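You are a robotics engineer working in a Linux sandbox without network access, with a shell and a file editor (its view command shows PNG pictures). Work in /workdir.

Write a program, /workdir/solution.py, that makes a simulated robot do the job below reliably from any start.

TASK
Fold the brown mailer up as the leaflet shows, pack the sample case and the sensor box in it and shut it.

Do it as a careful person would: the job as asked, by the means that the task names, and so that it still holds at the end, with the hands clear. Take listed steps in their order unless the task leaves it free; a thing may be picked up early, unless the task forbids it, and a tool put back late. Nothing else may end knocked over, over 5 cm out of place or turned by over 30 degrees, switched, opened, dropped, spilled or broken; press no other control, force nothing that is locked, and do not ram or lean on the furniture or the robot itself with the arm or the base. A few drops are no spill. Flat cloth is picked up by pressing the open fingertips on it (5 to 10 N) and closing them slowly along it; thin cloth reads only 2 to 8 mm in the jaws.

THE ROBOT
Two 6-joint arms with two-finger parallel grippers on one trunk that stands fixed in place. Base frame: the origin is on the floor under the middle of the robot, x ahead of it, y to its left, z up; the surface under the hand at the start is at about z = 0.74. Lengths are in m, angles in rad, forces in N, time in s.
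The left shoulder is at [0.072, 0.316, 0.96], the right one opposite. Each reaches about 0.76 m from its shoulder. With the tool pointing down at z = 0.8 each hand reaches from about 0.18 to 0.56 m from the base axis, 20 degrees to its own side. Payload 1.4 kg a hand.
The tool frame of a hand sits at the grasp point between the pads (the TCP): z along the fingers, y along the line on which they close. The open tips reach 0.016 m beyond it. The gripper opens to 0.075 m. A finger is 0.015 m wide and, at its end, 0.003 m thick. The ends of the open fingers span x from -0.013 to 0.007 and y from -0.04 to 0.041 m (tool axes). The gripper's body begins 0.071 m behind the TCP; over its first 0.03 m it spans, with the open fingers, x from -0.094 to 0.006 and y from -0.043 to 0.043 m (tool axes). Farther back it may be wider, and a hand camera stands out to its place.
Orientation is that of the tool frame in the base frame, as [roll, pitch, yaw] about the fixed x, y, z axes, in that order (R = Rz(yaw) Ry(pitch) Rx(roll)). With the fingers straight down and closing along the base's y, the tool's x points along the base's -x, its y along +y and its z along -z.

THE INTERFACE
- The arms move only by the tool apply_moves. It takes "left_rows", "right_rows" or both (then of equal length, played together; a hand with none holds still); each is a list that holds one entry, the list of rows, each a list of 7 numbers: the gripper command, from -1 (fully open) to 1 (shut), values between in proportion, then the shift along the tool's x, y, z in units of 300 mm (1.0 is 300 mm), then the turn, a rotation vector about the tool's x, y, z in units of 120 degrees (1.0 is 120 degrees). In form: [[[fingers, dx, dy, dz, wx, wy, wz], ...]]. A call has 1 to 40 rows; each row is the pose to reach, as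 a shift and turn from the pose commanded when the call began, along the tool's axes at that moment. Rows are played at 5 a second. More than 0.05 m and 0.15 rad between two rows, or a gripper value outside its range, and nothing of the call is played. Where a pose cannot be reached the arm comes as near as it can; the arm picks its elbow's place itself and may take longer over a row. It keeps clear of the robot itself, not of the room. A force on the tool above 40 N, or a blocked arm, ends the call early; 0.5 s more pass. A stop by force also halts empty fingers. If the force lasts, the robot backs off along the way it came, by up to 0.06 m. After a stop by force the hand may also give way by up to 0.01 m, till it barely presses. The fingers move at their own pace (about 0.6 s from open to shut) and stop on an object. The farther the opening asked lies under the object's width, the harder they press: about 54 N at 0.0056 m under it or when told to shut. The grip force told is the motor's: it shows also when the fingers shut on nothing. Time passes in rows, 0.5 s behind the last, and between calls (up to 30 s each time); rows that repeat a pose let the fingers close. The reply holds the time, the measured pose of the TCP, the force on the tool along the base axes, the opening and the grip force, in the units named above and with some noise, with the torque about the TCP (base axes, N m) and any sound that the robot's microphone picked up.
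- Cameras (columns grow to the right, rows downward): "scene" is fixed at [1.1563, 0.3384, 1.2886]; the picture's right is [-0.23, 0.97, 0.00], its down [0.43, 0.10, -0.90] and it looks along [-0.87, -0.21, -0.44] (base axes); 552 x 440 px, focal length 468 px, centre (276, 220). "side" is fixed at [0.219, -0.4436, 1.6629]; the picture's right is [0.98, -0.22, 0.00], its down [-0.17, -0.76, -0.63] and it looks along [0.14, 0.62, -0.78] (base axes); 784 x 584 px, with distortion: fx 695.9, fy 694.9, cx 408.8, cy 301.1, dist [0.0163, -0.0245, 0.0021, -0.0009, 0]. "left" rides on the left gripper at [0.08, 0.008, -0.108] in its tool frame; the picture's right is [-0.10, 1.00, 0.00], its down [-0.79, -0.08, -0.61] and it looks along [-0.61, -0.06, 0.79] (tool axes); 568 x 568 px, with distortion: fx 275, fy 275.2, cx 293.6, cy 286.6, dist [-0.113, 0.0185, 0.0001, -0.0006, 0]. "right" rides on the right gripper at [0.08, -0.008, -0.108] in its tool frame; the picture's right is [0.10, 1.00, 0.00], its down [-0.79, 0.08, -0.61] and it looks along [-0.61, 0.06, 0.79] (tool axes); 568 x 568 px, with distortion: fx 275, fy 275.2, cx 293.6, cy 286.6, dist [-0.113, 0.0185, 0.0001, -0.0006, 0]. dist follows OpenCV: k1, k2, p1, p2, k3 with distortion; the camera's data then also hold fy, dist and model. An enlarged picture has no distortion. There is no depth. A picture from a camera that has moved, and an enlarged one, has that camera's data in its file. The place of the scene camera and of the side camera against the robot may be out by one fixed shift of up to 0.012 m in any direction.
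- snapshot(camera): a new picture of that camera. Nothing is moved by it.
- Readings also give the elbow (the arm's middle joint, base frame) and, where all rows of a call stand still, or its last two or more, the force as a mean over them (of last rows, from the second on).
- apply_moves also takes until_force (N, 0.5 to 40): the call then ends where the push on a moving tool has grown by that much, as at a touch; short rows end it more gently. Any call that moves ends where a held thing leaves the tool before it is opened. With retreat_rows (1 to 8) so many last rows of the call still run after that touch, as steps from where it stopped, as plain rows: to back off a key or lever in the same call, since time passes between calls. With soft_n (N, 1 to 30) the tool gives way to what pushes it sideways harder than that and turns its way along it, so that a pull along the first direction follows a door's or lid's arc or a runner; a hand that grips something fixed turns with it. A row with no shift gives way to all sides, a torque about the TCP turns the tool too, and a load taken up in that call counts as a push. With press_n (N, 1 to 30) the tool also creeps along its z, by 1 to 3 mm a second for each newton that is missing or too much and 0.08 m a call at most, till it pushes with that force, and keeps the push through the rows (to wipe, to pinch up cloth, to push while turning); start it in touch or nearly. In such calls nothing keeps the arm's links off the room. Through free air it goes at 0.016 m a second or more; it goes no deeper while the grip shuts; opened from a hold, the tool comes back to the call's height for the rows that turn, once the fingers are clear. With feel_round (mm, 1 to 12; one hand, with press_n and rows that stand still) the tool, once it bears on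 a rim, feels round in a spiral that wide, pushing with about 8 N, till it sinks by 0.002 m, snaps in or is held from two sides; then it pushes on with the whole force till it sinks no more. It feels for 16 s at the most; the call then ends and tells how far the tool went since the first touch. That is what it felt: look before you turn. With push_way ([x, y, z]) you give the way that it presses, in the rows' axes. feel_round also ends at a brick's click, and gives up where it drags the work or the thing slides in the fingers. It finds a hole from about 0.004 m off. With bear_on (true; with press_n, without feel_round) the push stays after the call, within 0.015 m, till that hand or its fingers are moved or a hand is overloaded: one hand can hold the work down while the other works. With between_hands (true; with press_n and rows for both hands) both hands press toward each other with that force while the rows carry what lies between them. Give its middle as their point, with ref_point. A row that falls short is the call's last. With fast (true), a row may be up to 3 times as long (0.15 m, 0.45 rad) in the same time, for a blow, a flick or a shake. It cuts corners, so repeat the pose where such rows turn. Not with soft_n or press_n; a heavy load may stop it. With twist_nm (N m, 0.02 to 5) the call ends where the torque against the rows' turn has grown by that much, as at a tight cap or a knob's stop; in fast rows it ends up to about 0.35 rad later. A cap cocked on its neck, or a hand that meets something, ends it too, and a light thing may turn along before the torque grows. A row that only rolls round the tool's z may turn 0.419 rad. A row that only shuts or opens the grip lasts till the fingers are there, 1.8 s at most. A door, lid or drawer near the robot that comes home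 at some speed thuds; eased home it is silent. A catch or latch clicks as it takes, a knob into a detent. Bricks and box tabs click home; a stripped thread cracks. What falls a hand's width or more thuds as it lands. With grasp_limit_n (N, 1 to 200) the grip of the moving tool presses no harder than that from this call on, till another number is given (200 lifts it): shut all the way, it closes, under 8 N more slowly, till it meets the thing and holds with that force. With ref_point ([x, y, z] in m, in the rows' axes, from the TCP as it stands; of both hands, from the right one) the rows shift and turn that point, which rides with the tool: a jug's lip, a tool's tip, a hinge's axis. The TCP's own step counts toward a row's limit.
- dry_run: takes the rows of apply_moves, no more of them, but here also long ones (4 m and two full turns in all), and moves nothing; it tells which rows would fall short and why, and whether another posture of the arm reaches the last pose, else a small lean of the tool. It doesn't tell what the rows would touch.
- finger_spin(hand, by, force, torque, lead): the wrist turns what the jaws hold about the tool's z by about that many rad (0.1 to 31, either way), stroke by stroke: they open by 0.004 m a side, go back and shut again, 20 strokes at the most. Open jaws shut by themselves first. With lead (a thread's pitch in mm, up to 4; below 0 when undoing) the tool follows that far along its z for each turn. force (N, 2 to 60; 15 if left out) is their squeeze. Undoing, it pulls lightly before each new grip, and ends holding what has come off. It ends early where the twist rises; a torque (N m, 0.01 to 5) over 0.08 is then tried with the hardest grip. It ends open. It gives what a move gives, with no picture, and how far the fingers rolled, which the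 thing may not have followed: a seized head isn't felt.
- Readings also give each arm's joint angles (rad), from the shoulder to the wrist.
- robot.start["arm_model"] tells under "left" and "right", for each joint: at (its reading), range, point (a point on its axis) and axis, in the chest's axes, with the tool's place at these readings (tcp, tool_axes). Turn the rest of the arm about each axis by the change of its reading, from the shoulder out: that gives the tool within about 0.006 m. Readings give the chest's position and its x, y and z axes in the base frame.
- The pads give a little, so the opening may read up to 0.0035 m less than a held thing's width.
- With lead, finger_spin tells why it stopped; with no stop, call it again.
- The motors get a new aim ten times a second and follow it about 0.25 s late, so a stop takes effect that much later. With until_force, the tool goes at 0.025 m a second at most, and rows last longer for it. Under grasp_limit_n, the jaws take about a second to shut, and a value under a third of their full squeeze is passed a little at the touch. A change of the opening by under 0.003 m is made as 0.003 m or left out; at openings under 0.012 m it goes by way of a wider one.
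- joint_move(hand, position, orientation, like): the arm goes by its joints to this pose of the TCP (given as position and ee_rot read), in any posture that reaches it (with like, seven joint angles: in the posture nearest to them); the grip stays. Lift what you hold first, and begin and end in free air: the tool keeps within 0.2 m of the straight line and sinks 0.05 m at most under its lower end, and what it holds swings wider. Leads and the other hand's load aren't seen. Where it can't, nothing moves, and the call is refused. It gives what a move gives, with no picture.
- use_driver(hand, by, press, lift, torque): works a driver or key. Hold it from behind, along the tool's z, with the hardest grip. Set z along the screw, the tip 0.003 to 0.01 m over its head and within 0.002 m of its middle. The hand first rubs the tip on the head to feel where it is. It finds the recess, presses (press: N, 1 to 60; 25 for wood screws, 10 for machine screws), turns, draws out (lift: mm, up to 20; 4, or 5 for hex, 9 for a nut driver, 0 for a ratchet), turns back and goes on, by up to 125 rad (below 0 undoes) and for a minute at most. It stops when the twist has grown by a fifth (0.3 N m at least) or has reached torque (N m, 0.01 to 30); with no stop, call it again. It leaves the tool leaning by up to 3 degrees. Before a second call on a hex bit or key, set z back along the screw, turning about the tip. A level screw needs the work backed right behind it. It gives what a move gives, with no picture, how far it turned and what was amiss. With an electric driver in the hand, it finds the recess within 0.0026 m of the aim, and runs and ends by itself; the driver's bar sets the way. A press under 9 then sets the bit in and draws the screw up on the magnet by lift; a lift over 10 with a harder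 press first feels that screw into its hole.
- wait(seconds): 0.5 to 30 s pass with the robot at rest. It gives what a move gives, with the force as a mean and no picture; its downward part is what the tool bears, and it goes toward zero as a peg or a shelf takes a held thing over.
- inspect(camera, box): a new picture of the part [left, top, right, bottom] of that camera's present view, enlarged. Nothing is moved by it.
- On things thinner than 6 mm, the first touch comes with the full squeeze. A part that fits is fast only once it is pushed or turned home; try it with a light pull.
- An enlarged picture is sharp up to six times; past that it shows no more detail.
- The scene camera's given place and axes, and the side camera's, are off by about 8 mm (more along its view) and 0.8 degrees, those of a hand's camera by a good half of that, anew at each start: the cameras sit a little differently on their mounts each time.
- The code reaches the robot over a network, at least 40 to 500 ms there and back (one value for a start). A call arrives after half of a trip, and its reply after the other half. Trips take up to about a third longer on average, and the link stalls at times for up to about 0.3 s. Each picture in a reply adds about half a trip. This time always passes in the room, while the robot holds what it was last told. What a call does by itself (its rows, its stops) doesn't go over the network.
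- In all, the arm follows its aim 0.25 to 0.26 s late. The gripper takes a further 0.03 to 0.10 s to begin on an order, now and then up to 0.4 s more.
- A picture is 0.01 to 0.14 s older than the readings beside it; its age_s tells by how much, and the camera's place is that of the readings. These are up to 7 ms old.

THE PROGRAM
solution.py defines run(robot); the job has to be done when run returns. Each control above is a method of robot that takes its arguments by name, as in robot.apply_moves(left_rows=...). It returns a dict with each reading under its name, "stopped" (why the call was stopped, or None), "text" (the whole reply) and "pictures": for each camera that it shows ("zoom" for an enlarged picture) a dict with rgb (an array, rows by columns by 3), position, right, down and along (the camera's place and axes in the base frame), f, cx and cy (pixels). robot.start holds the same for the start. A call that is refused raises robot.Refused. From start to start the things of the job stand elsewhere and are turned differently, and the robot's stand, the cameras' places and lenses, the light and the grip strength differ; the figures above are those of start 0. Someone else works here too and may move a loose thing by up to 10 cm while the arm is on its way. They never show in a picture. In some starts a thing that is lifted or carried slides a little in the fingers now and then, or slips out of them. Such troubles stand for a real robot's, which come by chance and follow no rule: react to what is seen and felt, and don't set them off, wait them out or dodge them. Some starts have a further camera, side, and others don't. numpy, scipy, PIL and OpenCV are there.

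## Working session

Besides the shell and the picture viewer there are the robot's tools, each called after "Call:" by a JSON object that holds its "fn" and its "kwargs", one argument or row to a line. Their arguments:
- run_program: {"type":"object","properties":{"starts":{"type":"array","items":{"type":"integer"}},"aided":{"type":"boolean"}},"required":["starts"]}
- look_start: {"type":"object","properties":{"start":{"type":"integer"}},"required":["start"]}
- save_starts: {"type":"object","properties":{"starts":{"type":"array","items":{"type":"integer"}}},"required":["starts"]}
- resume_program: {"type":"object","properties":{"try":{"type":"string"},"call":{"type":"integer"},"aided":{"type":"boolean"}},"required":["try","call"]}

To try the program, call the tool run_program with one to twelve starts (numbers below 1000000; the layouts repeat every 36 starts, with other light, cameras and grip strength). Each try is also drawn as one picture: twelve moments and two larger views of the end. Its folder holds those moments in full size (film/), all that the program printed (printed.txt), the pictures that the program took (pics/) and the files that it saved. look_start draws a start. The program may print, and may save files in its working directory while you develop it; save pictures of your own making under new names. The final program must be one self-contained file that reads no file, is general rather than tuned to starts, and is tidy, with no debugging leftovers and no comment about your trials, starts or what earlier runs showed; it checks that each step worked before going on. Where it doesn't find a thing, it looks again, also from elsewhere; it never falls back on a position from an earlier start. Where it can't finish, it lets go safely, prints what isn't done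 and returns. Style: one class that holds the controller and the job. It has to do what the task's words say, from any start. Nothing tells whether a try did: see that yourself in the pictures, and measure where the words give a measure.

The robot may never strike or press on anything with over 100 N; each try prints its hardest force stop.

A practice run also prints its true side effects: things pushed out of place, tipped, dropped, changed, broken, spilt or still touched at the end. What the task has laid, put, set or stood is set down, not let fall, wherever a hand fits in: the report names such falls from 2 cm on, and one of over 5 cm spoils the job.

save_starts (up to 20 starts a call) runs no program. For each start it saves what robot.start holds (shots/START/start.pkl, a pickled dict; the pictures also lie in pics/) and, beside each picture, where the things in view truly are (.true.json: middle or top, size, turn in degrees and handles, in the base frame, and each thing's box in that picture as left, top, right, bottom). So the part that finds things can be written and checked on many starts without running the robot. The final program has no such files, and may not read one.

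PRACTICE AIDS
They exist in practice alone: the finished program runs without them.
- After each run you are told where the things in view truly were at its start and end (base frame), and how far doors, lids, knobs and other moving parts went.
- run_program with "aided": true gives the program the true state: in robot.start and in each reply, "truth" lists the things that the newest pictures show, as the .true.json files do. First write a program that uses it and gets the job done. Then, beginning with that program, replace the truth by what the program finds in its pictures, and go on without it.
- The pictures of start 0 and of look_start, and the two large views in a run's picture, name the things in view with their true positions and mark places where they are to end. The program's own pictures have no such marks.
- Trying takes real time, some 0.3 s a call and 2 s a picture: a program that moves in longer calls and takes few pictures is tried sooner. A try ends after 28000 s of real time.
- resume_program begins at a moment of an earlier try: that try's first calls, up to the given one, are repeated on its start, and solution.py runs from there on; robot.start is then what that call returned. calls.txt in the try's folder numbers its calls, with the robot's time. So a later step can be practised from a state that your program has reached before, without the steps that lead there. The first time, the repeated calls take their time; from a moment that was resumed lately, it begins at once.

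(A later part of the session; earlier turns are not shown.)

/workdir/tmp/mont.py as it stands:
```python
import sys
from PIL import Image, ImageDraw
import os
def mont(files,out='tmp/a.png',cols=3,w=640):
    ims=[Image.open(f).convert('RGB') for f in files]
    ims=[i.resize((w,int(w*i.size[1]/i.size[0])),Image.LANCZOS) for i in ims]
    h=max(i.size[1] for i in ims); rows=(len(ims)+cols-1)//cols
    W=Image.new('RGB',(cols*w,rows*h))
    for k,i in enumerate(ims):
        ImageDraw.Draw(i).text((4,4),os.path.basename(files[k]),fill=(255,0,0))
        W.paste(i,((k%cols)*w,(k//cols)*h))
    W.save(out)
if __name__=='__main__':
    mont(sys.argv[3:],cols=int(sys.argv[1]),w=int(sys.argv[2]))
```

```bash
cd /workdir; cat dev/col0.py dev/lib2.py
```

```text
def line(a,b,n): return list(np.linspace(a,b,n))
# spheres in tool frame (mm): x,y,z,r
BODY=np.array(line([-44,0,-100,29],[-44,0,-180,30],5)+[[x,y,-76,15] for x in(-84,-58,-32,-7) for y in(-30,-10,10,30)]+[[-86,0,-98,16]]+line([0,0,-124,6],[64,0,-124,6],5)+[[84,0,-122,18]])/1e3
FINGER=np.array([[0,1.5,13,3.5],[-4,2,4,5],[-1,4,-10,7],[-18,4,-10,7],[-3,7,-28,9],[-20,7,-28,9],[-37,7,-28,9],[-6,12,-53,13],[-30,12,-53,13],[-55,12,-53,13],[-84,12,-60,13]])/1e3
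def spheres(h,q,gap):
    p,R,ps,ax=fk(h,q,True)
    F=FINGER+[0,gap/2,0,0]; T=np.vstack([BODY,F,F*[1,-1,1,1]]); hand=np.c_[p+T[:,:3]@R.T,T[:,3]]
    f=rv(ax[1]*np.arctan2(0.06,0.245))@unit(ps[3]-ps[2]); up=np.cross(f,ax[1]); d=unit(ps[4]-ps[3]); o=np.cross(d,ax[1])
    A=line(np.r_[ps[1],0.04],np.r_[ps[2],0.035],7)+[np.r_[ps[2]+s*0.018*ax[1],0.04] for s in(1,-1)]+[np.r_[ps[2]+0.055*up+0.04*f,0.042]]+line(np.r_[ps[2]+0.06*up+0.08*f,0.03],np.r_[ps[3]-0.04*f,0.03],5)+[np.r_[ps[3]+s*0.008*ax[1],0.037] for s in(1,-1)]+[np.r_[ps[3]+0.02*d+0.05*o,0.03],np.r_[ps[4]+0.055*o,0.034],np.r_[ps[4]+0.08*o,0.034]]
    return np.vstack([A,hand])
def apart(A,B,arg=False):
    D=np.linalg.norm(A[:,None,:3]-B[None,:,:3],axis=2)-A[:,3:]-B[:,3]
    return (D.min(),)+np.unravel_index(D.argmin(),D.shape) if arg else D.min()
def selfgap(h,q,gap):
    S=spheres(h,q,gap); A=S[15:]
    d=np.c_[A[:,0]-0.160,abs(A[:,1])-0.45,abs(A[:,2]-0.835)-0.042]
    c=np.linalg.norm(np.maximum(d,0),axis=1)+np.minimum(d.max(1),0)-A[:,3]
    own=np.vstack([S[:5],[[0.06,0.3*SIDE[h],z,0.05] for z in(0.89,0.93)]])
    return min(c.min(),apart(own,S[20:]))
def _panels():
    P={'base':(None,[0,0],[0,1],[(-108.3,-66.5),(108.3,-66.5),(108.3,66.5),(-108.3,66.5)]),
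       'fw':('base',[0,-66.5],[0,-1],[(-105,-130),(105,-130),(105,-66.5),(-105,-66.5)]),
       'bw':('base',[0,66.5],[0,1],[(-105,66.5),(105,66.5),(105,131.4),(-105,131.4)]),
       'lid':('bw',[0,131.4],[0,1],[(-97,131.4),(97,131.4),(97,261.3),(-97,261.3)]),
       'flap':('lid',[0,261.3],[0,1],[(-92.3,261.3),(92.3,261.3),(92.3,305),(78,319.5),(-78,319.5),(-92.3,305)])}
    ear=[(105,69),(163,69.5),(167,73.5),(167,112),(141.5,126),(105,127.5)]
    for n,s in(('r',1),('l',-1)):
        m=lambda poly,t=1:[(x*s,y*t) for x,y in poly][::s*t]
        P[n+'fe']=('fw',[105*s,0],[s,0],m(ear,-1)); P[n+'be']=('bw',[105*s,0],[s,0],m(ear))
        P[n+'ow']=('base',[108.3*s,0],[s,0],m([(108.3,-67.3),(173.2,-67.3),(173.2,67.3),(108.3,67.3)]))
        P[n+'wt']=(n+'ow',[173.2*s,0],[s,0],m([(173.2,-63.3),(180,-63.3),(180,63.3),(173.2,63.3)]))
        P[n+'iw']=(n+'wt',[180*s,0],[s,0],m([(180,-63.3),(242,-60.3),(242,60.3),(180,63.3)]))
        P[n+'lw']=('lid',[97*s,0],[s,0],m([(97,133),(108,135),(117,139.5),(135,160),(152.5,188),(152.5,234.5),(97,253.5)]))
    return P
PANELS=_panels()
def place(name,ang):
    par,o,u,_=PANELS[name]
    if par is None: return np.eye(3),np.zeros(3)
    R,t=place(par,ang); o=np.r_[o,1.5]; r=rv(np.radians(ang.get(name,0))*np.cross(np.r_[u,0],[0,0,1]))
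    return R@r,t+R@(o-r@o)
def on(name,ang,p): R,t=place(name,ang); return R@np.array(p,float)+t
def hand_points(gap):
    pts=[]
    for z in list(np.arange(16,-52,-4.))+[-52,-65]:
        x0=np.interp(-z,[-16,28,44,52],[-6,-47,-70,-96]); t=np.interp(-z,[-16,12,52],[2.5,7.5,25])
        for x in np.linspace(x0,6,max(3,int((6-x0)/12)+2)): pts+=[[x,s*(gap/2+d),z] for s in(1,-1) for d in(0,t)]
    pts+=[[x,y,z] for x in np.linspace(-97,5,8) for y in np.linspace(-43,43,7) for z in(-65,-88)]
    pts+=[[-44+28.5*np.cos(a),28.5*np.sin(a),z] for a in np.arange(0,6.28,0.52) for z in np.arange(-95,-200,-15)]
    pts+=[[x,0,-124] for x in range(0,70,10)]+[[84+x,y,-123+z] for x in(-16,16) for y in(-18,18) for z in(-16,16)]
    return np.array(pts)
def gaps(P,ang):
    out={'table':P[:,2].min()}
    for n,(_,_,_,poly) in PANELS.items():
        R,t=place(n,ang); q=(P-t)@R; a=np.array(poly,float); e=np.roll(a,-1,0)-a; nn=np.c_[e[:,1],-e[:,0]]/np.linalg.norm(e,axis=1)[:,None]
        out[n]=np.maximum((q[:,:2]@nn.T-(a*nn).sum(1)).max(1),abs(q[:,2]-1.5)-1.5).min()
    return out
HAND={1:'right',-1:'left'}; LET={1:'r',-1:'l'}; UP=np.array([0,0,1.])
def lean(x,ox=0,oy=0):
    """tool axes for fingers leaning toward +x by ox and +y by oy degrees"""
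    return frame(-np.array([np.tan(np.radians(ox)),np.tan(np.radians(oy)),1]),x)
class Bot3(Bot2):
    def sync(s,r=None):
        for t in (r or s.r).get('truth',[]):
            if t['name']=='brown mailer': s.cb=np.r_[t['centre'][:2],0.74]; s.Rb=Rz(np.radians(t['yaw'])); s.tilt=t['tilt']
            elif 'now' in t:
                n=t['name'].replace('brown mailer ',''); n={'lid':'lid'}.get(n) or ('flap' if 'flap' in n else ''.join(w[0] for w in n.split())); s.ang[n]=t['now']
    def state(s): return f"box {(s.cb[:2]*1e3).round()} {np.degrees(np.arctan2(s.Rb[1,0],s.Rb[0,0])):.1f}"+(f' tilt {s.tilt}' if s.tilt else '')+' '+' '.join(f'{n}={a:.0f}' for n,a in s.ang.items() if abs(a)>0.5 and abs(a-s.told.get(n,0))>1.5 or abs(a-s.told.get(n,0))>3)
    def rep(s,h=None,tag=''):
        s.sync(); txt=''
        if h:
            p,R=s.true(h); pd,Rd=s.des[h]; txt=f"{h[0]} err {(s.Rb.T@(p-pd)*1e3).round().astype(int)} F {s.force(h).round(1)}"+(f" gap {s.r[h+'_finger_gap']*1e3:.1f}" if 0.0005<s.r[h+'_finger_gap']<0.074 else '')
        st=s.state(); box,rest=st.split(' ',1)[0],st
        box=st[:st.index(']')+7]; s.say(s.n,tag,txt,st[len(box):] if box==s.told.get('box') else st); s.told=dict(s.ang,box=box)
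    def P(s,at,R,gap,pt=(0,0,16)):
        Rw=s.Rb@R; return (s.cb+s.Rb@np.array(at,float)/1e3-Rw@np.array(pt,float)/1e3,Rw,1-2*gap/75)
    def rel(s,h,d,gap=None):
        p,R=s.des[h]; return (p+s.Rb@np.array(d,float)/1e3,R,s.grip[h] if gap is None else 1-2*gap/75)
    def go(s,h,way,F=None,**k):
        if s.check:
            for w in s.path0(h,way):
                g=gaps(((hand_points(37.5*(1-w[2]))/1e3@w[1].T+w[0])-s.cb)@s.Rb*1e3,s.ang); bad={n:round(d) for n,d in g.items() if d<2 and n not in s.check}
                if bad: s.say('TOUCH',s.n+1,bad); break
        return s.mv(**{h:way},F={} if F is None else {h:s.Rb@np.array(F,float)},**k)
    def force(s,h):
        q=joints(s.r,h); p,R,ps,ax=fk(h,q,True); J=np.cross(ax,p+0.012*R[:,2]-ps); tau=KP*(ik(h,*s.cmd[h])-q-0.7*s.dir[h]*FRICTION); w=1/(KP*FRICTION)
        return s.Rb.T@np.linalg.lstsq(np.r_[J*w[:,None],np.eye(3)/30],np.r_[tau*w,0,0,0],rcond=None)[0]
    def err(s,h,pt=(0,0,16)):
        p,R=s.true(h); pd,Rd=s.des[h]; return s.Rb.T@(p-pd+(R-Rd)@np.array(pt)/1e3)*1e3
    def stiff(s,h):
        p,R,ps,ax=fk(h,s.q[h],True); J=np.cross(ax,p-ps); return s.Rb.T@np.linalg.inv(J.T@(J/KP[:,None]))@s.Rb/1e3
    def fix(s,h,mask=(1,1,1),tol=1.5,n=4,fmax=15):
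        for i in range(n):
            e=s.err(h)*mask
            if np.linalg.norm(e)<tol or FAKE: break
            F=s.Rb.T@s.F[h]-(s.stiff(h)@e)*mask; F*=min(1,fmax/np.linalg.norm(F)); s.go(h,[(None,)],F=F,hold=2)
    def touch(s,h,up=0.5):
        s.go(h,[s.rel(h,[0,0,-7])],step=0.002,hold=0); e=s.err(h); s.say('touch at',e[2]-7)
        s.go(h,[s.rel(h,[0,0,(7 if FAKE else e[2])+up])],hold=1); return 0 if FAKE else e[2]-7
    def path0(s,h,way):
        keep=s.cmd[h]; s.cmd[h]=s.des[h]; P=s.path(h,way,0.008,0.1,0); s.cmd[h]=keep; return P
    def see(s,centre=None,w=130,tag=''):
        c=s.side; P=s.cb+s.Rb@(np.array([0,0,.03]) if centre is None else np.array(centre)/1e3)
        q=np.array([c['right'],c['down'],c['along']])@(P-c['position']); u=np.array([c['cx'],c['cy']])+c['f']*q[:2]/q[2]
        s.n+=1; s.r['truth']=s.robot.inspect(camera='side',box=[int(u[0]-w),int(u[1]-w*0.75),int(u[0]+w),int(u[1]+w*0.75)]).get('truth',[]); s.rep(None,'see '+tag)
    def scene(s,centre=None,w=70,tag=''):
        c=s.scn; P=s.cb+s.Rb@(np.array([0,0,.03]) if centre is None else np.array(centre)/1e3)
        q=np.array([c['right'],c['down'],c['along']])@(P-c['position']); u=np.array([c['cx'],c['cy']])+c['f']*q[:2]/q[2]
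        s.n+=1; s.r['truth']=s.robot.inspect(camera='scene',box=[int(u[0]-w),int(u[1]-w*0.75),int(u[0]+w),int(u[1]+w*0.75)]).get('truth',[]); s.rep(None,'scene '+tag)
    def cam(s,h,tag=''): s.snap(h); s.rep(None,'cam '+tag)
def run(robot):
    b=Bot3(robot,pickle.load(open('/workdir/tmp/calb14.pkl','rb'))); b.check=()
    if FROM: b.restore('/workdir/runs/'+FROM+'.pkl')
    else:
        b.side,b.scn=({k:v for k,v in robot.start['pictures'][c].items() if k!='rgb'} for c in('side','scene'))
        b.cb=np.array([0.366,0.078,0.74]); b.Rb=Rz(np.radians(-94.05)); b.ang={}; b.told={}; b.tilt=0
    if type(robot).__name__=='Fake': robot.fake(b)
    for st in STAGES: b.say('==',st); eval(st); b.save(''.join(c for c in st.replace('(b','',1) if c.isalnum() or c=='-'))
```

```bash
cd /workdir; cat dev/st.py
```

```text
FAKE=False
NAT=[0,-1,0]
def hold(b,s,xy,x=NAT,F=20,ox=0,oy=0,z=120):
    h=HAND[s]; R=lean(x,ox,oy); xy=list(xy)
    b.go(h,[b.P(xy+[z],R,0),b.P(xy+[20],R,0)],F=[0,0,0],step=0.03); b.go(h,[b.P(xy+[4],R,0)],step=0.006,hold=0)
    b.go(h,[(None,)],F=[0,0,-F],hold=3)
def free(b,s,z=110):
    h=HAND[s]; b.go(h,[(None,)],F=[0,0,0],hold=3); b.go(h,[b.rel(h,[0,0,z])],step=0.03)
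def park(b,s): b.go(HAND[s],[(np.array([0.33,-0.33*s,0.92]),b.Rb@lean(NAT))],step=0.04)
def item(b,h,p,yaw,q,yaw2):
    def W(p,yaw,z,gap):
        x=Rz(np.radians(yaw))@[1,0,0]; x=x*np.sign(x@([0.06,0.3*SIDE[h],0]-np.r_[p,0])); R=frame(-UP,x); return (np.r_[p,0.74+z/1e3]-0.016*R[:,2],R,1-2*gap/75)
    b.go(h,[W(p,yaw,100,75),W(p,yaw,30,75)],step=0.04); b.go(h,[W(p,yaw,6,75)],step=0.008); b.go(h,[W(p,yaw,6,0)],hold=6,kw=dict(grasp_limit_n=12)); b.rep(h,'grasp')
    b.go(h,[W(p,yaw,60,0),W(q,yaw2,60,0),W(q,yaw2,20,0)],step=0.02); b.go(h,[W(q,yaw2,5,0)],step=0.005); b.go(h,[W(q,yaw2,5,75)],hold=3,kw=dict(grasp_limit_n=200)); b.go(h,[W(q,yaw2,150,75)],step=0.04)
def clear(b): item(b,'right',[0.458,-0.275],-55,[0.36,-0.44],0); item(b,'left',[0.484,0.337],-36,[0.40,0.45],0)
def drag(b,X=0.39,Y=0.0):
    R={h:lean(NAT,-8*SIDE[h],-12) for h in SIDE}; pts={'left':[-78,0],'right':[78,0]}
    b.mv(**{h:[b.P(p+[120],R[h],0),b.P(p+[20],R[h],0)] for h,p in pts.items()},step=0.03)
    b.mv(**{h:[b.P(p+[4],R[h],0)] for h,p in pts.items()},step=0.006)
    b.mv(**{h:[(None,)] for h in pts},F={h:[0,0,-3] for h in pts},hold=3); b.see()
    for i in range(3):
        D=Rz(-np.pi/2)@b.Rb.T; c=np.array([X,Y,0.74])
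        b.mv(**{h:[(c+D@(b.des[h][0]-b.cb),D@b.des[h][1])] for h in pts},step=0.008); b.rep()
        if FAKE: b.cb=c; b.Rb=Rz(-np.pi/2)
    b.mv(**{h:[b.rel(h,[0,0,100])] for h in pts},F={h:[0,0,0] for h in pts}); b.see()
def arcpose(b,O,u,x,gap,side=0):
    O=np.array(O,float); u=np.array(u,float); sy=np.sign(frame(-UP,x)[:,1]@u)
    def P(a,r,t,dz=0,gap=gap):
        a,t=np.radians([a,t]); return b.P(O+r*(np.cos(a)*u+np.sin(a)*UP)+dz*UP,frame(-np.cos(t)*UP-np.sin(t)*u-side*np.array(x),x),gap,(0,sy*gap/2,16))
    return P
def pry(b,s,O,u,x,r,A=35,f=6,t=5):
    h=HAND[s]; P=arcpose(b,O,u,x,75); u=np.array(u,float)
    b.go(h,[P(0,r+12,t,100),P(0,r+12,t,15)],step=0.03); b.go(h,[P(0,r+9,t,-1),P(0,r,t,-1)],step=0.003,hold=0)
    b.go(h,[(None,)],F=-f*u-2*UP,hold=3); b.snap(h); a=np.radians(A)
    b.go(h,[P(a,r,t) for a in np.linspace(0,A,4)[1:]],step=0.008,F=-f*(np.cos(a/2)*u+np.sin(a/2)*UP)); b.rep(h,'pried')
    b.go(h,[P(A,r+25,t)],F=[0,0,0]); b.rep(h,'rel'); return P
def sweep(b,s,P,r0,r,A):
    h=HAND[s]; b.go(h,[P(15,r0+25,25),P(0,r0+15,25,6)]+[P(a,r,25,3) for a in range(0,A+1,15)],step=0.008); b.rep(h,'swept')
    b.go(h,[P(a,r,25,3) for a in range(A,59,-15)]+[P(50,r0+15,25),P(55,r0+35,15,10)],step=0.015); b.rep(h,'rel')
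def ear(b,s,t):
    P=pry(b,s,[105*s,92*t,0],[s,0,0],NAT,62); sweep(b,s,P,62,48,135)
    if FAKE: b.ang[LET[s]+('be' if t>0 else 'fe')]=65
def ears(b,s):
    park(b,s); hold(b,-s,[-45*s,20],NAT,28,ox=-20*s); ear(b,s,1); ear(b,s,-1); free(b,-s); park(b,s)
def earpose(b,s,t,l0,d=35,r=35,e=90):
    w='bw' if t>0 else 'fw'; n=LET[s]+w[0]+'e'; a0=b.ang.get(w,0)
    def P(a,gap,up=0,dz=0):
        R=lean(NAT,0,l0-t*(a-a0)); return b.P(on(n,{w:a,n:e},[s*(105+d),t*(66.5+r),1.5])-R[:,2]*up+dz*UP,R,gap)
    return P
def flappose(b,s,y=0,depth=32):
    n=LET[s]
    def P(o,k,gap,up=0):
        R0,t=place(n+'iw',{n+'ow':o,n+'wt':k,n+'iw':k}); R=frame(R0@[-s,0.3*o/110,0],NAT); return b.P(R0@[s*(242-depth+up),y,1.5]+t,R,gap)
    return P
def flap(b,s,A=112):
    h,g=HAND[s],HAND[-s]; E=earpose(b,s,-1,0,e=80); P=flappose(b,s); c=(b.cb,b.Rb); park(b,s)
    b.go(g,[E(0,60,90),E(0,60)],step=0.025); b.go(g,[E(0,0)],hold=4); b.rep(g,'pinch')
    p=P(15,15,75); out=lambda d,z:(p[0]+b.Rb@[s*d/1e3,0,z/1e3],p[1],p[2])
    b.go(h,[out(45,60),out(45,0)],step=0.03); b.go(g,[E(0,0,0,28)],step=0.006); b.go(h,[p],step=0.008); b.snap(h); b.rep(h,'in'); b.cb,b.Rb=c
    b.go(h,[P(15,15,0)],hold=4); b.rep(h,'pinch'); b.cb,b.Rb=c
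    b.go(g,[E(0,0,0,3)],step=0.006); b.go(g,[E(0,60,0,3)],hold=3); b.go(g,[E(0,60,80)],step=0.025); b.rep(h,'alone')
    hold(b,-s,[-45*s,0],NAT,20,ox=-27*s,z=110); b.see([100*s,0,30]); P=flappose(b,s)
    b.go(h,[P(45,2,0)],step=0.008); b.rep(h); b.go(h,[P(o,2,0) for o in np.linspace(45,A,6)],step=0.012); b.rep(h,'top')
    b.go(h,[P(o,2,0) for o in np.linspace(A,60,5)],step=0.015); b.go(h,[P(60,2,50)],hold=3); b.go(h,[P(60,2,50,55)],step=0.02); b.see([100*s,0,30]); free(b,-s)
    if FAKE: b.ang[LET[s]+'ow']=55
def ep(b,s,t,a0,l0,d=38,r=35):
    w='bw' if t>0 else 'fw'; n=LET[s]+w[0]+'e'
    R0,_=place(n,{w:a0,n:90}); T=R0.T@lean(NAT,0,l0)
    def P(a,e,gap=0,up=0):
        R,tt=place(n,{w:a,n:e}); return b.P(R@[s*(105+d),t*(66.5+r),1.5]+tt-(R@T)[:,2]*up,R@T,gap)
    return P,w,n
def crank(b,s,t,l0,A,e0=80,e1=90,keep=False,F=5,**k):
    h=HAND[s]; w='bw' if t>0 else 'fw'; a0=b.ang.get(w,0); P,w,n=ep(b,s,t,a0,l0,**k); p=P(a0,e0,50,25)
    b.go(h,[over(b,h,p,0.08),over(b,h,p,0.03),p],step=0.025); b.go(h,[P(a0,e0,50)],step=0.012); b.go(h,[P(a0,e0)],hold=4); b.snap(h); b.rep(h,'pinch'); b.cb,b.Rb=c=b.cb,b.Rb
    path=[(a0+(A-a0)*k,e0+(e1-e0)*k) for k in np.linspace(0,1,9)[1:]]
    b.go(h,[P(*v) for v in path],step=0.006,F=[0,0,-F]); b.snap(h); b.rep(h,'top'); b.cb,b.Rb=c
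    if FAKE: b.ang[w]=A if keep else 0.55*A-5
    if keep: return P
    a1=0.55*A-3; b.go(h,[P(a,e1) for a in np.linspace(A,a1,4)[1:]],step=0.01); b.go(h,[P(a1,e1,50)],hold=3,F=[0,0,0]); b.go(h,[P(a1,e1,50,45),over(b,h,P(a1,e1,50,45))],step=0.02); b.see(w=150)
def walls(b): park(b,-1); crank(b,1,-1,-8,42,90,90); crank(b,1,1,-1,63)
def frontup(b):
    h='right'; park(b,1); hold(b,-1,[-55,25],NAT,25,ox=-24); a0=b.ang['fw']
    P=arcpose(b,[72,-66.5,0],[0,-1,0],[1,0,0],75,0.27)
    b.go(h,[P(0,72,10,110),P(0,72,25,20),P(0,70,25,6)],step=0.025); b.go(h,[P(0,55,25,6),P(10,50,25,4)],step=0.006); b.snap(h); b.rep(h,'in')
    b.go(h,[P(a,42,25,2) for a in range(25,66,10)],step=0.006,F=[0,2,1]); b.rep(h,'swept')
    def Q(a,gap,off=0,up=0):
        R,t=place('fw',{'fw':a}); return b.P(R@[72,-66.5-40-up,1.5+off]+t,frame(R@[-0.27,1,0],[1,0,0]),gap)
    b.go(h,[Q(65,g,g/2-1.5) for g in(60,45,30,15)]+[Q(65,0)],step=0.004,hold=3); b.rep(h,'pinch')
    b.go(h,[Q(a,0) for a in(75,85,93)],step=0.006,F=[0,0,-8]); b.rep(h,'up'); free(b,-1); b.see(w=150)
    if FAKE: b.ang.update(fw=92,lfe=88,rfe=88)
def dpose(b,roll,up=0,gap=52):
    y=gap/2+1; z=47+(y-4.5)*14/25.5
    return b.P([-107,-y,z+up],lean([-1,0,0],-17,-roll),gap,(0,y*np.sign(frame(-UP,[-1,0,0])[1,1])*-1,16))
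def dfirst(b):
    h='left'; b.go(h,[b.rel(h,[-60,0,20]),dpose(b,14,90),dpose(b,14,15)],step=0.025); b.fix(h,(1,1,0)); b.snap(h); b.rep(h,'over')
    b.go(h,[dpose(b,14,0)],step=0.004); b.go(h,[(None,)],F=[0,0,-10],hold=3); b.rep(h,'press')
    h='right'; b.go(h,[b.rel(h,[0,0,0],50)],F=[0,0,0],hold=3); b.go(h,[b.rel(h,[25,0,70])],step=0.02); b.see([-60,0,40],110)
def dsecond(b):
    P=crank(b,1,1,11,91,75,92,keep=True,d=30,r=43); h='left'; b.see([-60,0,40],110)
    b.go(h,[dpose(b,0)],turn=0.04,F=[0,0,-18],hold=3); b.snap(h); b.rep(h,'both')
    h='right'; b.go(h,[P(91,92,24)],hold=4,F=[0,0,0]); b.go(h,[b.rel(h,[0,-5,50]),b.P([125,-10,150],lean(NAT,10,-20),24)],step=0.015); b.see(w=150)
def rollpose(b,s,y=-10):
    n=LET[s]; sy=np.sign(frame(-UP,NAT)[0,1])*s
    def T(x,z,t,gap):
        t=np.radians(t); return b.P([s*x,y,z],frame([-s*np.sin(t),0.42,-np.cos(t)],NAT),gap,(0,-sy*gap/2,16))
    def P(o,k,t,gap,rho=42,off=1):
        x,_,z=on(n+'iw',{n+'ow':o,n+'wt':k,n+'iw':k},[s*(180+rho),0,-off]); return T(s*x,z,t,gap)
    return T,P
def roll(b,s):
    h=HAND[s]; T,P=rollpose(b,s); o=b.ang[LET[s]+'ow']; b.check=[LET[s]+n for n in('iw','wt','ow','fe','be')]
    b.go(h,[T(215,190,20,45),T(225,90,42,45)],step=0.03); b.go(h,[P(o,7,42,45,off=8)],step=0.015)
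    b.go(h,[P(65,10,32,45),P(80,14,24,45),P(91,20,18,45)],step=0.008); b.snap(h); b.rep(h,'upright')
    b.go(h,[P(91,k,15,48) for k in(28,36,45)],step=0.008,F=[-s,0,-2]); b.snap(h); b.rep(h,'level')
    b.go(h,[T(66,52,10,46),T(68,32,5,44)],step=0.006,F=[0,0,-3]); b.snap(h); b.rep(h,'down')
    b.go(h,[T(112-g,28,0,g) for g in(38,32,26,20,14)],step=0.003,F=[0,0,-1]); b.snap(h); b.rep(h,'near')
    b.go(h,[T(105,28,0,0)],hold=5); b.rep(h,'squeeze'); b.go(h,[(None,)],F=[0,0,-15],hold=4); b.snap(h); b.rep(h,'push')
    b.go(h,[T(85,28,0,40)],hold=3,F=[0,0,0]); b.go(h,[T(85,150,0,40)],step=0.02); b.cam(h); b.check=()
def over(b,h,p,dz=0.05):
    for a in range(0,60,4):
        u=unit((p[0]-[0.06,0.3*SIDE[h],0])*[1,1,0]); q=(p[0]+[0,0,dz]-u*a/1000,rv(np.radians(a)*np.cross(u,UP))@p[1],p[2])
        if margin(ik(h,*q[:2]))>0.1: return q
def carry(b,h,X,Y=0,yaw=-90,F=8):
    for i in range(2):
        D=Rz(np.radians(yaw))@b.Rb.T; c=np.array([X,Y,0.74])
        b.go(h,[(c+D@(b.des[h][0]-b.cb),D@b.des[h][1])],step=0.008,turn=0.04,F=[0,0,-2]); b.snap(h); b.rep(h,'carried')
        if FAKE: b.cb=c; b.Rb=Rz(np.radians(yaw))
    b.go(h,[(None,)],F=[0,0,-F],hold=2); b.rep(h)
def cinch(b):
    h='left'; b.go(h,[b.rel(h,[0,0,-1],g) for g in(48,48,44,44)],hold=2); b.cam(h); b.cam('right'); b.rep(h,str(b.ang))
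```

View /workdir/start0/pics/000_side.png

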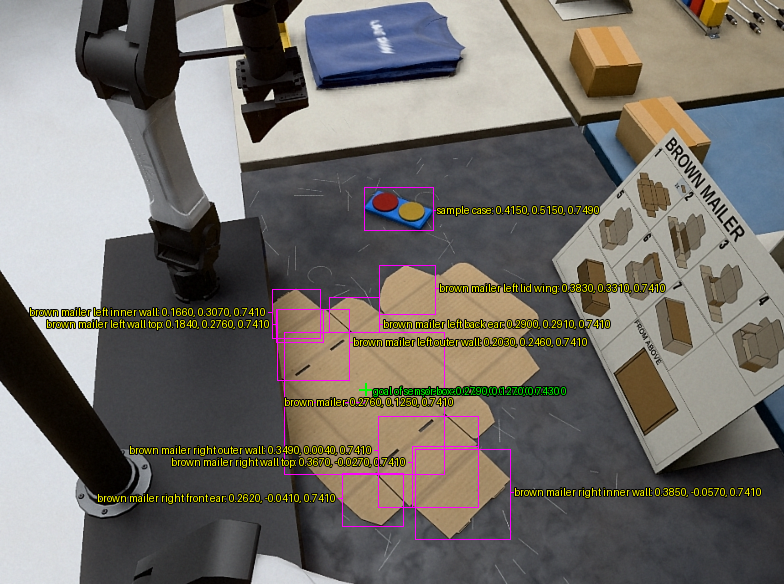

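```bash
cd /workdir; cat runs/038_start14/log.txt; cat runs/039_start14/log.txt; ls runs/038_start14/pics runs/039_start14/pics; cat dev/fake.py tmp/off.py; python3 tmp/mont.py 3 600 $(ls runs/038_start14/pics/*.png | grep -v /000_ | tail -9)
```

```text
== carry(b,'right',0.36)
160 carried r err [ 0 18  5] F [-1.  -2.6 -1.9] gap 2.6 box [384.  -2.] -89.0 rfe=82 lfe=84 fw=87
162 carried r err [-2 22  5] F [-0.8 -3.2 -1.9] gap 2.6 box [365.   2.] -90.0 
163  r err [-2 20  5] F [-0.8 -2.8 -6.7] gap 2.6  
CHECKPOINT carryright036 163
== dfirst(b)
169 over l err [-3 -3 -6] F [ 0.4 -0.5  1. ] gap 52.4  
171 press l err [4 2 0] F [ -0.1   0.5 -11.6] gap 51.9 box [364.   1.] -91.0 rfe=82 lfe=86
174 see   box [363.   1.] -91.0 tilt 1 rfe=87 low=44 fw=90
CHECKPOINT dfirst 174
== dsecond(b)
178 pinch r err [0 0 0] F [-0.2 -0.4 -1.2] gap 2.0 box [362.   0.] -91.0 rbe=75
180 top r err [ 4 -5 -2] F [-0.2  1.2 -5.4] gap 2.0 box [359.   0.] -92.0 rbe=92 lbe=87
181 see    
183 both l err [1 7 0] F [  0.1  -0.6 -17. ] gap 52.4  rfe=75
186 see    rfe=73 bw=90 lid=-10
CHECKPOINT dsecond 186
== roll(b,1)
190 upright r err [12 14  9] F [ -6.2  -2.1 -11.3] gap 44.7 box [365.  -1.] -89.0 riw=15 rwt=10 rbe=90 row=90 rlw=-1 rfe=90 lfe=84
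192 level r err [18 46 27] F [-10.3  -1.7 -21.7] gap 47.1 box [383.  -1.] -79.0 riw=27 rwt=21 rlw=1 rfe=92 lfe=75
194 down r err [21 59 46] F [ -6.9  -1.4 -22.8] gap 43.3 box [389.   0.] -75.0 riw=38 rwt=30 rlw=-1 rfe=99 lfe=68
196 near r err [-4 49 49] F [ -0.9  -1.8 -15.5] gap 14.5  riw=41 lid=-37
197 squeeze r err [-8 49 48] F [ -0.3  -2.2 -14.6]  rwt=33 row=89
199 push r err [-9 47 44] F [ -0.6   0.2 -25.6]  
202 see   box [388.   0.] -76.0 riw=22 rwt=17 row=51 bw=92
CHECKPOINT roll1 202
== cinch(b)
188 cam    rfe=68 lid=-11 lfe=68
189 cam    
189 {'riw': 8.7, 'rwt': 5.0, 'rbe': 91.8, 'row': 37.9, 'rlw': 1.2, 'rfe': 68.4, 'liw': 5.7, 'bw': 91.3, 'lid': -11.4, 'lfe': 68.5, 'lwt': 2.6, 'low': 42.9, 'lbe': 88.0, 'llw': 1.2, 'flap': 0.0, 'fw': 91.0} l err [ 2 10  0] F [  0.4  -0.5 -17.9] gap 43.6  
CHECKPOINT cinch 189
== roll(b,1)
193 upright r err [ 7  0 -3] F [-1.7  0.1 -1.7] gap 44.9  riw=24 rwt=17 rbe=90 row=90 rfe=96
195 level r err [9 0 9] F [ -7.6   4.5 -16.2] gap 47.5  riw=31 rwt=45 rbe=104 rfe=111
   > stops so far: 1, the hardest at 41 N
   > stopped in row 8 (right hand): the force on the tool passed its limit at 41 N (the readings are from after the stop); the commanded pose is now the measured one
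197 down r err [ 0  2 46] F [-0.   0.   0.7] gap 44.2  rwt=48 rfe=113
   > stops so far: 1, the hardest at 41 N
199 near r err [-37  30  45] F [ -0.5   5.1 -19.1] gap 14.1 box [382.  14.] -88.0 riw=34 rbe=103 row=94 rfe=119 lbe=71 fw=58
   > stops so far: 1, the hardest at 41 N
200 squeeze r err [-31  50  42] F [  1.1  -0.9 -10.8] box [424.  34.] -82.0 
   > stops so far: 1, the hardest at 41 N
202 push r err [-30  46  35] F [  0.4   0.9 -21.6]  
   > stops so far: 1, the hardest at 41 N
   > stops so far: 1, the hardest at 41 N
205 cam   box [429.  23.] -87.0 riw=18 rwt=25 rbe=67 row=51 rfe=68 bw=45 lfe=66 lbe=68 fw=53
CHECKPOINT roll1 205
runs/038_start14/pics:
197_zoom.json
197_zoom.png
200_right.json
200_right.png
202_right.json
202_right.png
209_left.json
209_left.png
215_zoom.json
215_zoom.png
219_right.json
219_right.png
221_right.json
221_right.png
222_zoom.json
222_zoom.png
225_left.json
225_left.png
228_zoom.json
228_zoom.png
232_right.json
232_right.png
234_right.json
234_right.png
237_right.json
237_right.png
239_right.json
239_right.png
242_right.json
242_right.png
245_zoom.json
245_zoom.png

runs/039_start14/pics:
229_zoom.json
229_zoom.png
231_left.json
231_left.png
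232_right.json
232_right.png
237_right.json
237_right.png
239_right.json
239_right.png
241_right.json
241_right.png
243_right.json
243_right.png
246_right.json
246_right.png
249_right.json
249_right.png
import sys,os,pickle
src=open('/workdir/solution.py').read(); exec(src); FAKE=True
class Fake:
    def __init__(s,n):
        s.start=pickle.load(open(f'/workdir/shots/{n}/start.pkl','rb'))
    def fake(s,b): s.pose=dict(b.cmd); s.r=dict(b.r); s.r['text']=''; s.r['truth']=[]; s.r['stopped']=None
    def apply_moves(s,**k):
        for h in SIDE:
            if h+'_rows' in k:
                w=k[h+'_rows'][0][-1]; p,R=s.pose[h]; p=p+R@np.array(w[1:4])*0.3; R=R@rv(np.array(w[4:])*np.radians(120)); s.pose[h]=(p,R)
                s.r[h+'_position']=list(p); s.r[h+'_ee_rot']=list(Rot.from_matrix(R).as_euler('xyz')); s.r[h+'_joint angles']=list(np.insert(ik(h,p,R),2,0)); s.r[h+'_finger_gap']=0.0375*(1-w[0])
        return dict(s.r)
    def inspect(s,**k): return {'pictures':{'zoom':None}}
    def snapshot(s,camera): return {'pictures':{camera:None}}
    def wait(s,**k): return dict(s.r)
os.makedirs('/workdir/tmp/fake',exist_ok=True); os.chdir('/workdir/tmp/fake')
try: run(Fake(14))
finally:
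    out=[]
    for l in open('log.txt'):
        if l.startswith(('LIMIT','CLEAR','TOUCH','==')) and not(out and l[:8]==out[-1][:8]=='LIMIT '+l[6:8]): out.append(l.replace('np.float64','').replace('np.int64',''))
    print(''.join(out)[:2500])
for f in 'lib0 kin0 lib1 col0 lib2 st'.split(): exec(open(f'/workdir/dev/{f}.py').read())
class B(Bot3):
    def __init__(s,X=0.393,Y=0,yaw=-90): s.cb=np.array([X,Y,0.74]); s.Rb=Rz(np.radians(yaw)); s.ang={}
def gapof(w): return 37.5*(1-w[2])
def sph(h,w):
    q=ik(h,*w[:2]); return None if margin(q)<0.03 else spheres(h,q,gapof(w)/1e3)
def pg(b,w,ang,skip=()):
    g=gaps(((hand_points(gapof(w))/1e3@w[1].T+w[0])-b.cb)@b.Rb*1e3,ang); return min((d,n) for n,d in g.items() if n not in skip)
def ok(h,w):
    q=ik(h,*w[:2]); return margin(q)>0.05 and selfgap(h,q,gapof(w)/1e3)>0.012
def best_hold(b,s,other,angs,xs,ys,n=5):
    h=HAND[s]; O=np.vstack([sph(HAND[-s],w) for w in other]); out=[]
    for x in xs:
      for y in ys:
        for yaw in(-30,0,30,60,90,110):
          for ox in(0,12,24):
            for oy in(-24,-12,0,12):
                w=b.P([x,y,3],lean(Rz(np.radians(s*yaw))@NAT,s*ox,oy),0)
                if ok(h,w): out.append((min(apart(sph(h,w),O)*1e3,25)-0.1*np.hypot(ox,oy),x,y,yaw,ox,oy,w))
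    out.sort(key=lambda t:-t[0]); res=[]
    for o in out[:60]:
        g=min(pg(b,o[-1],a,('table','base','low','row')) for a in angs); res.append((round(min(o[0],g[0])),round(o[0]),round(g[0]),g[1])+o[1:6])
    res.sort(reverse=True)
    for r in res[:n]: print(r)
```

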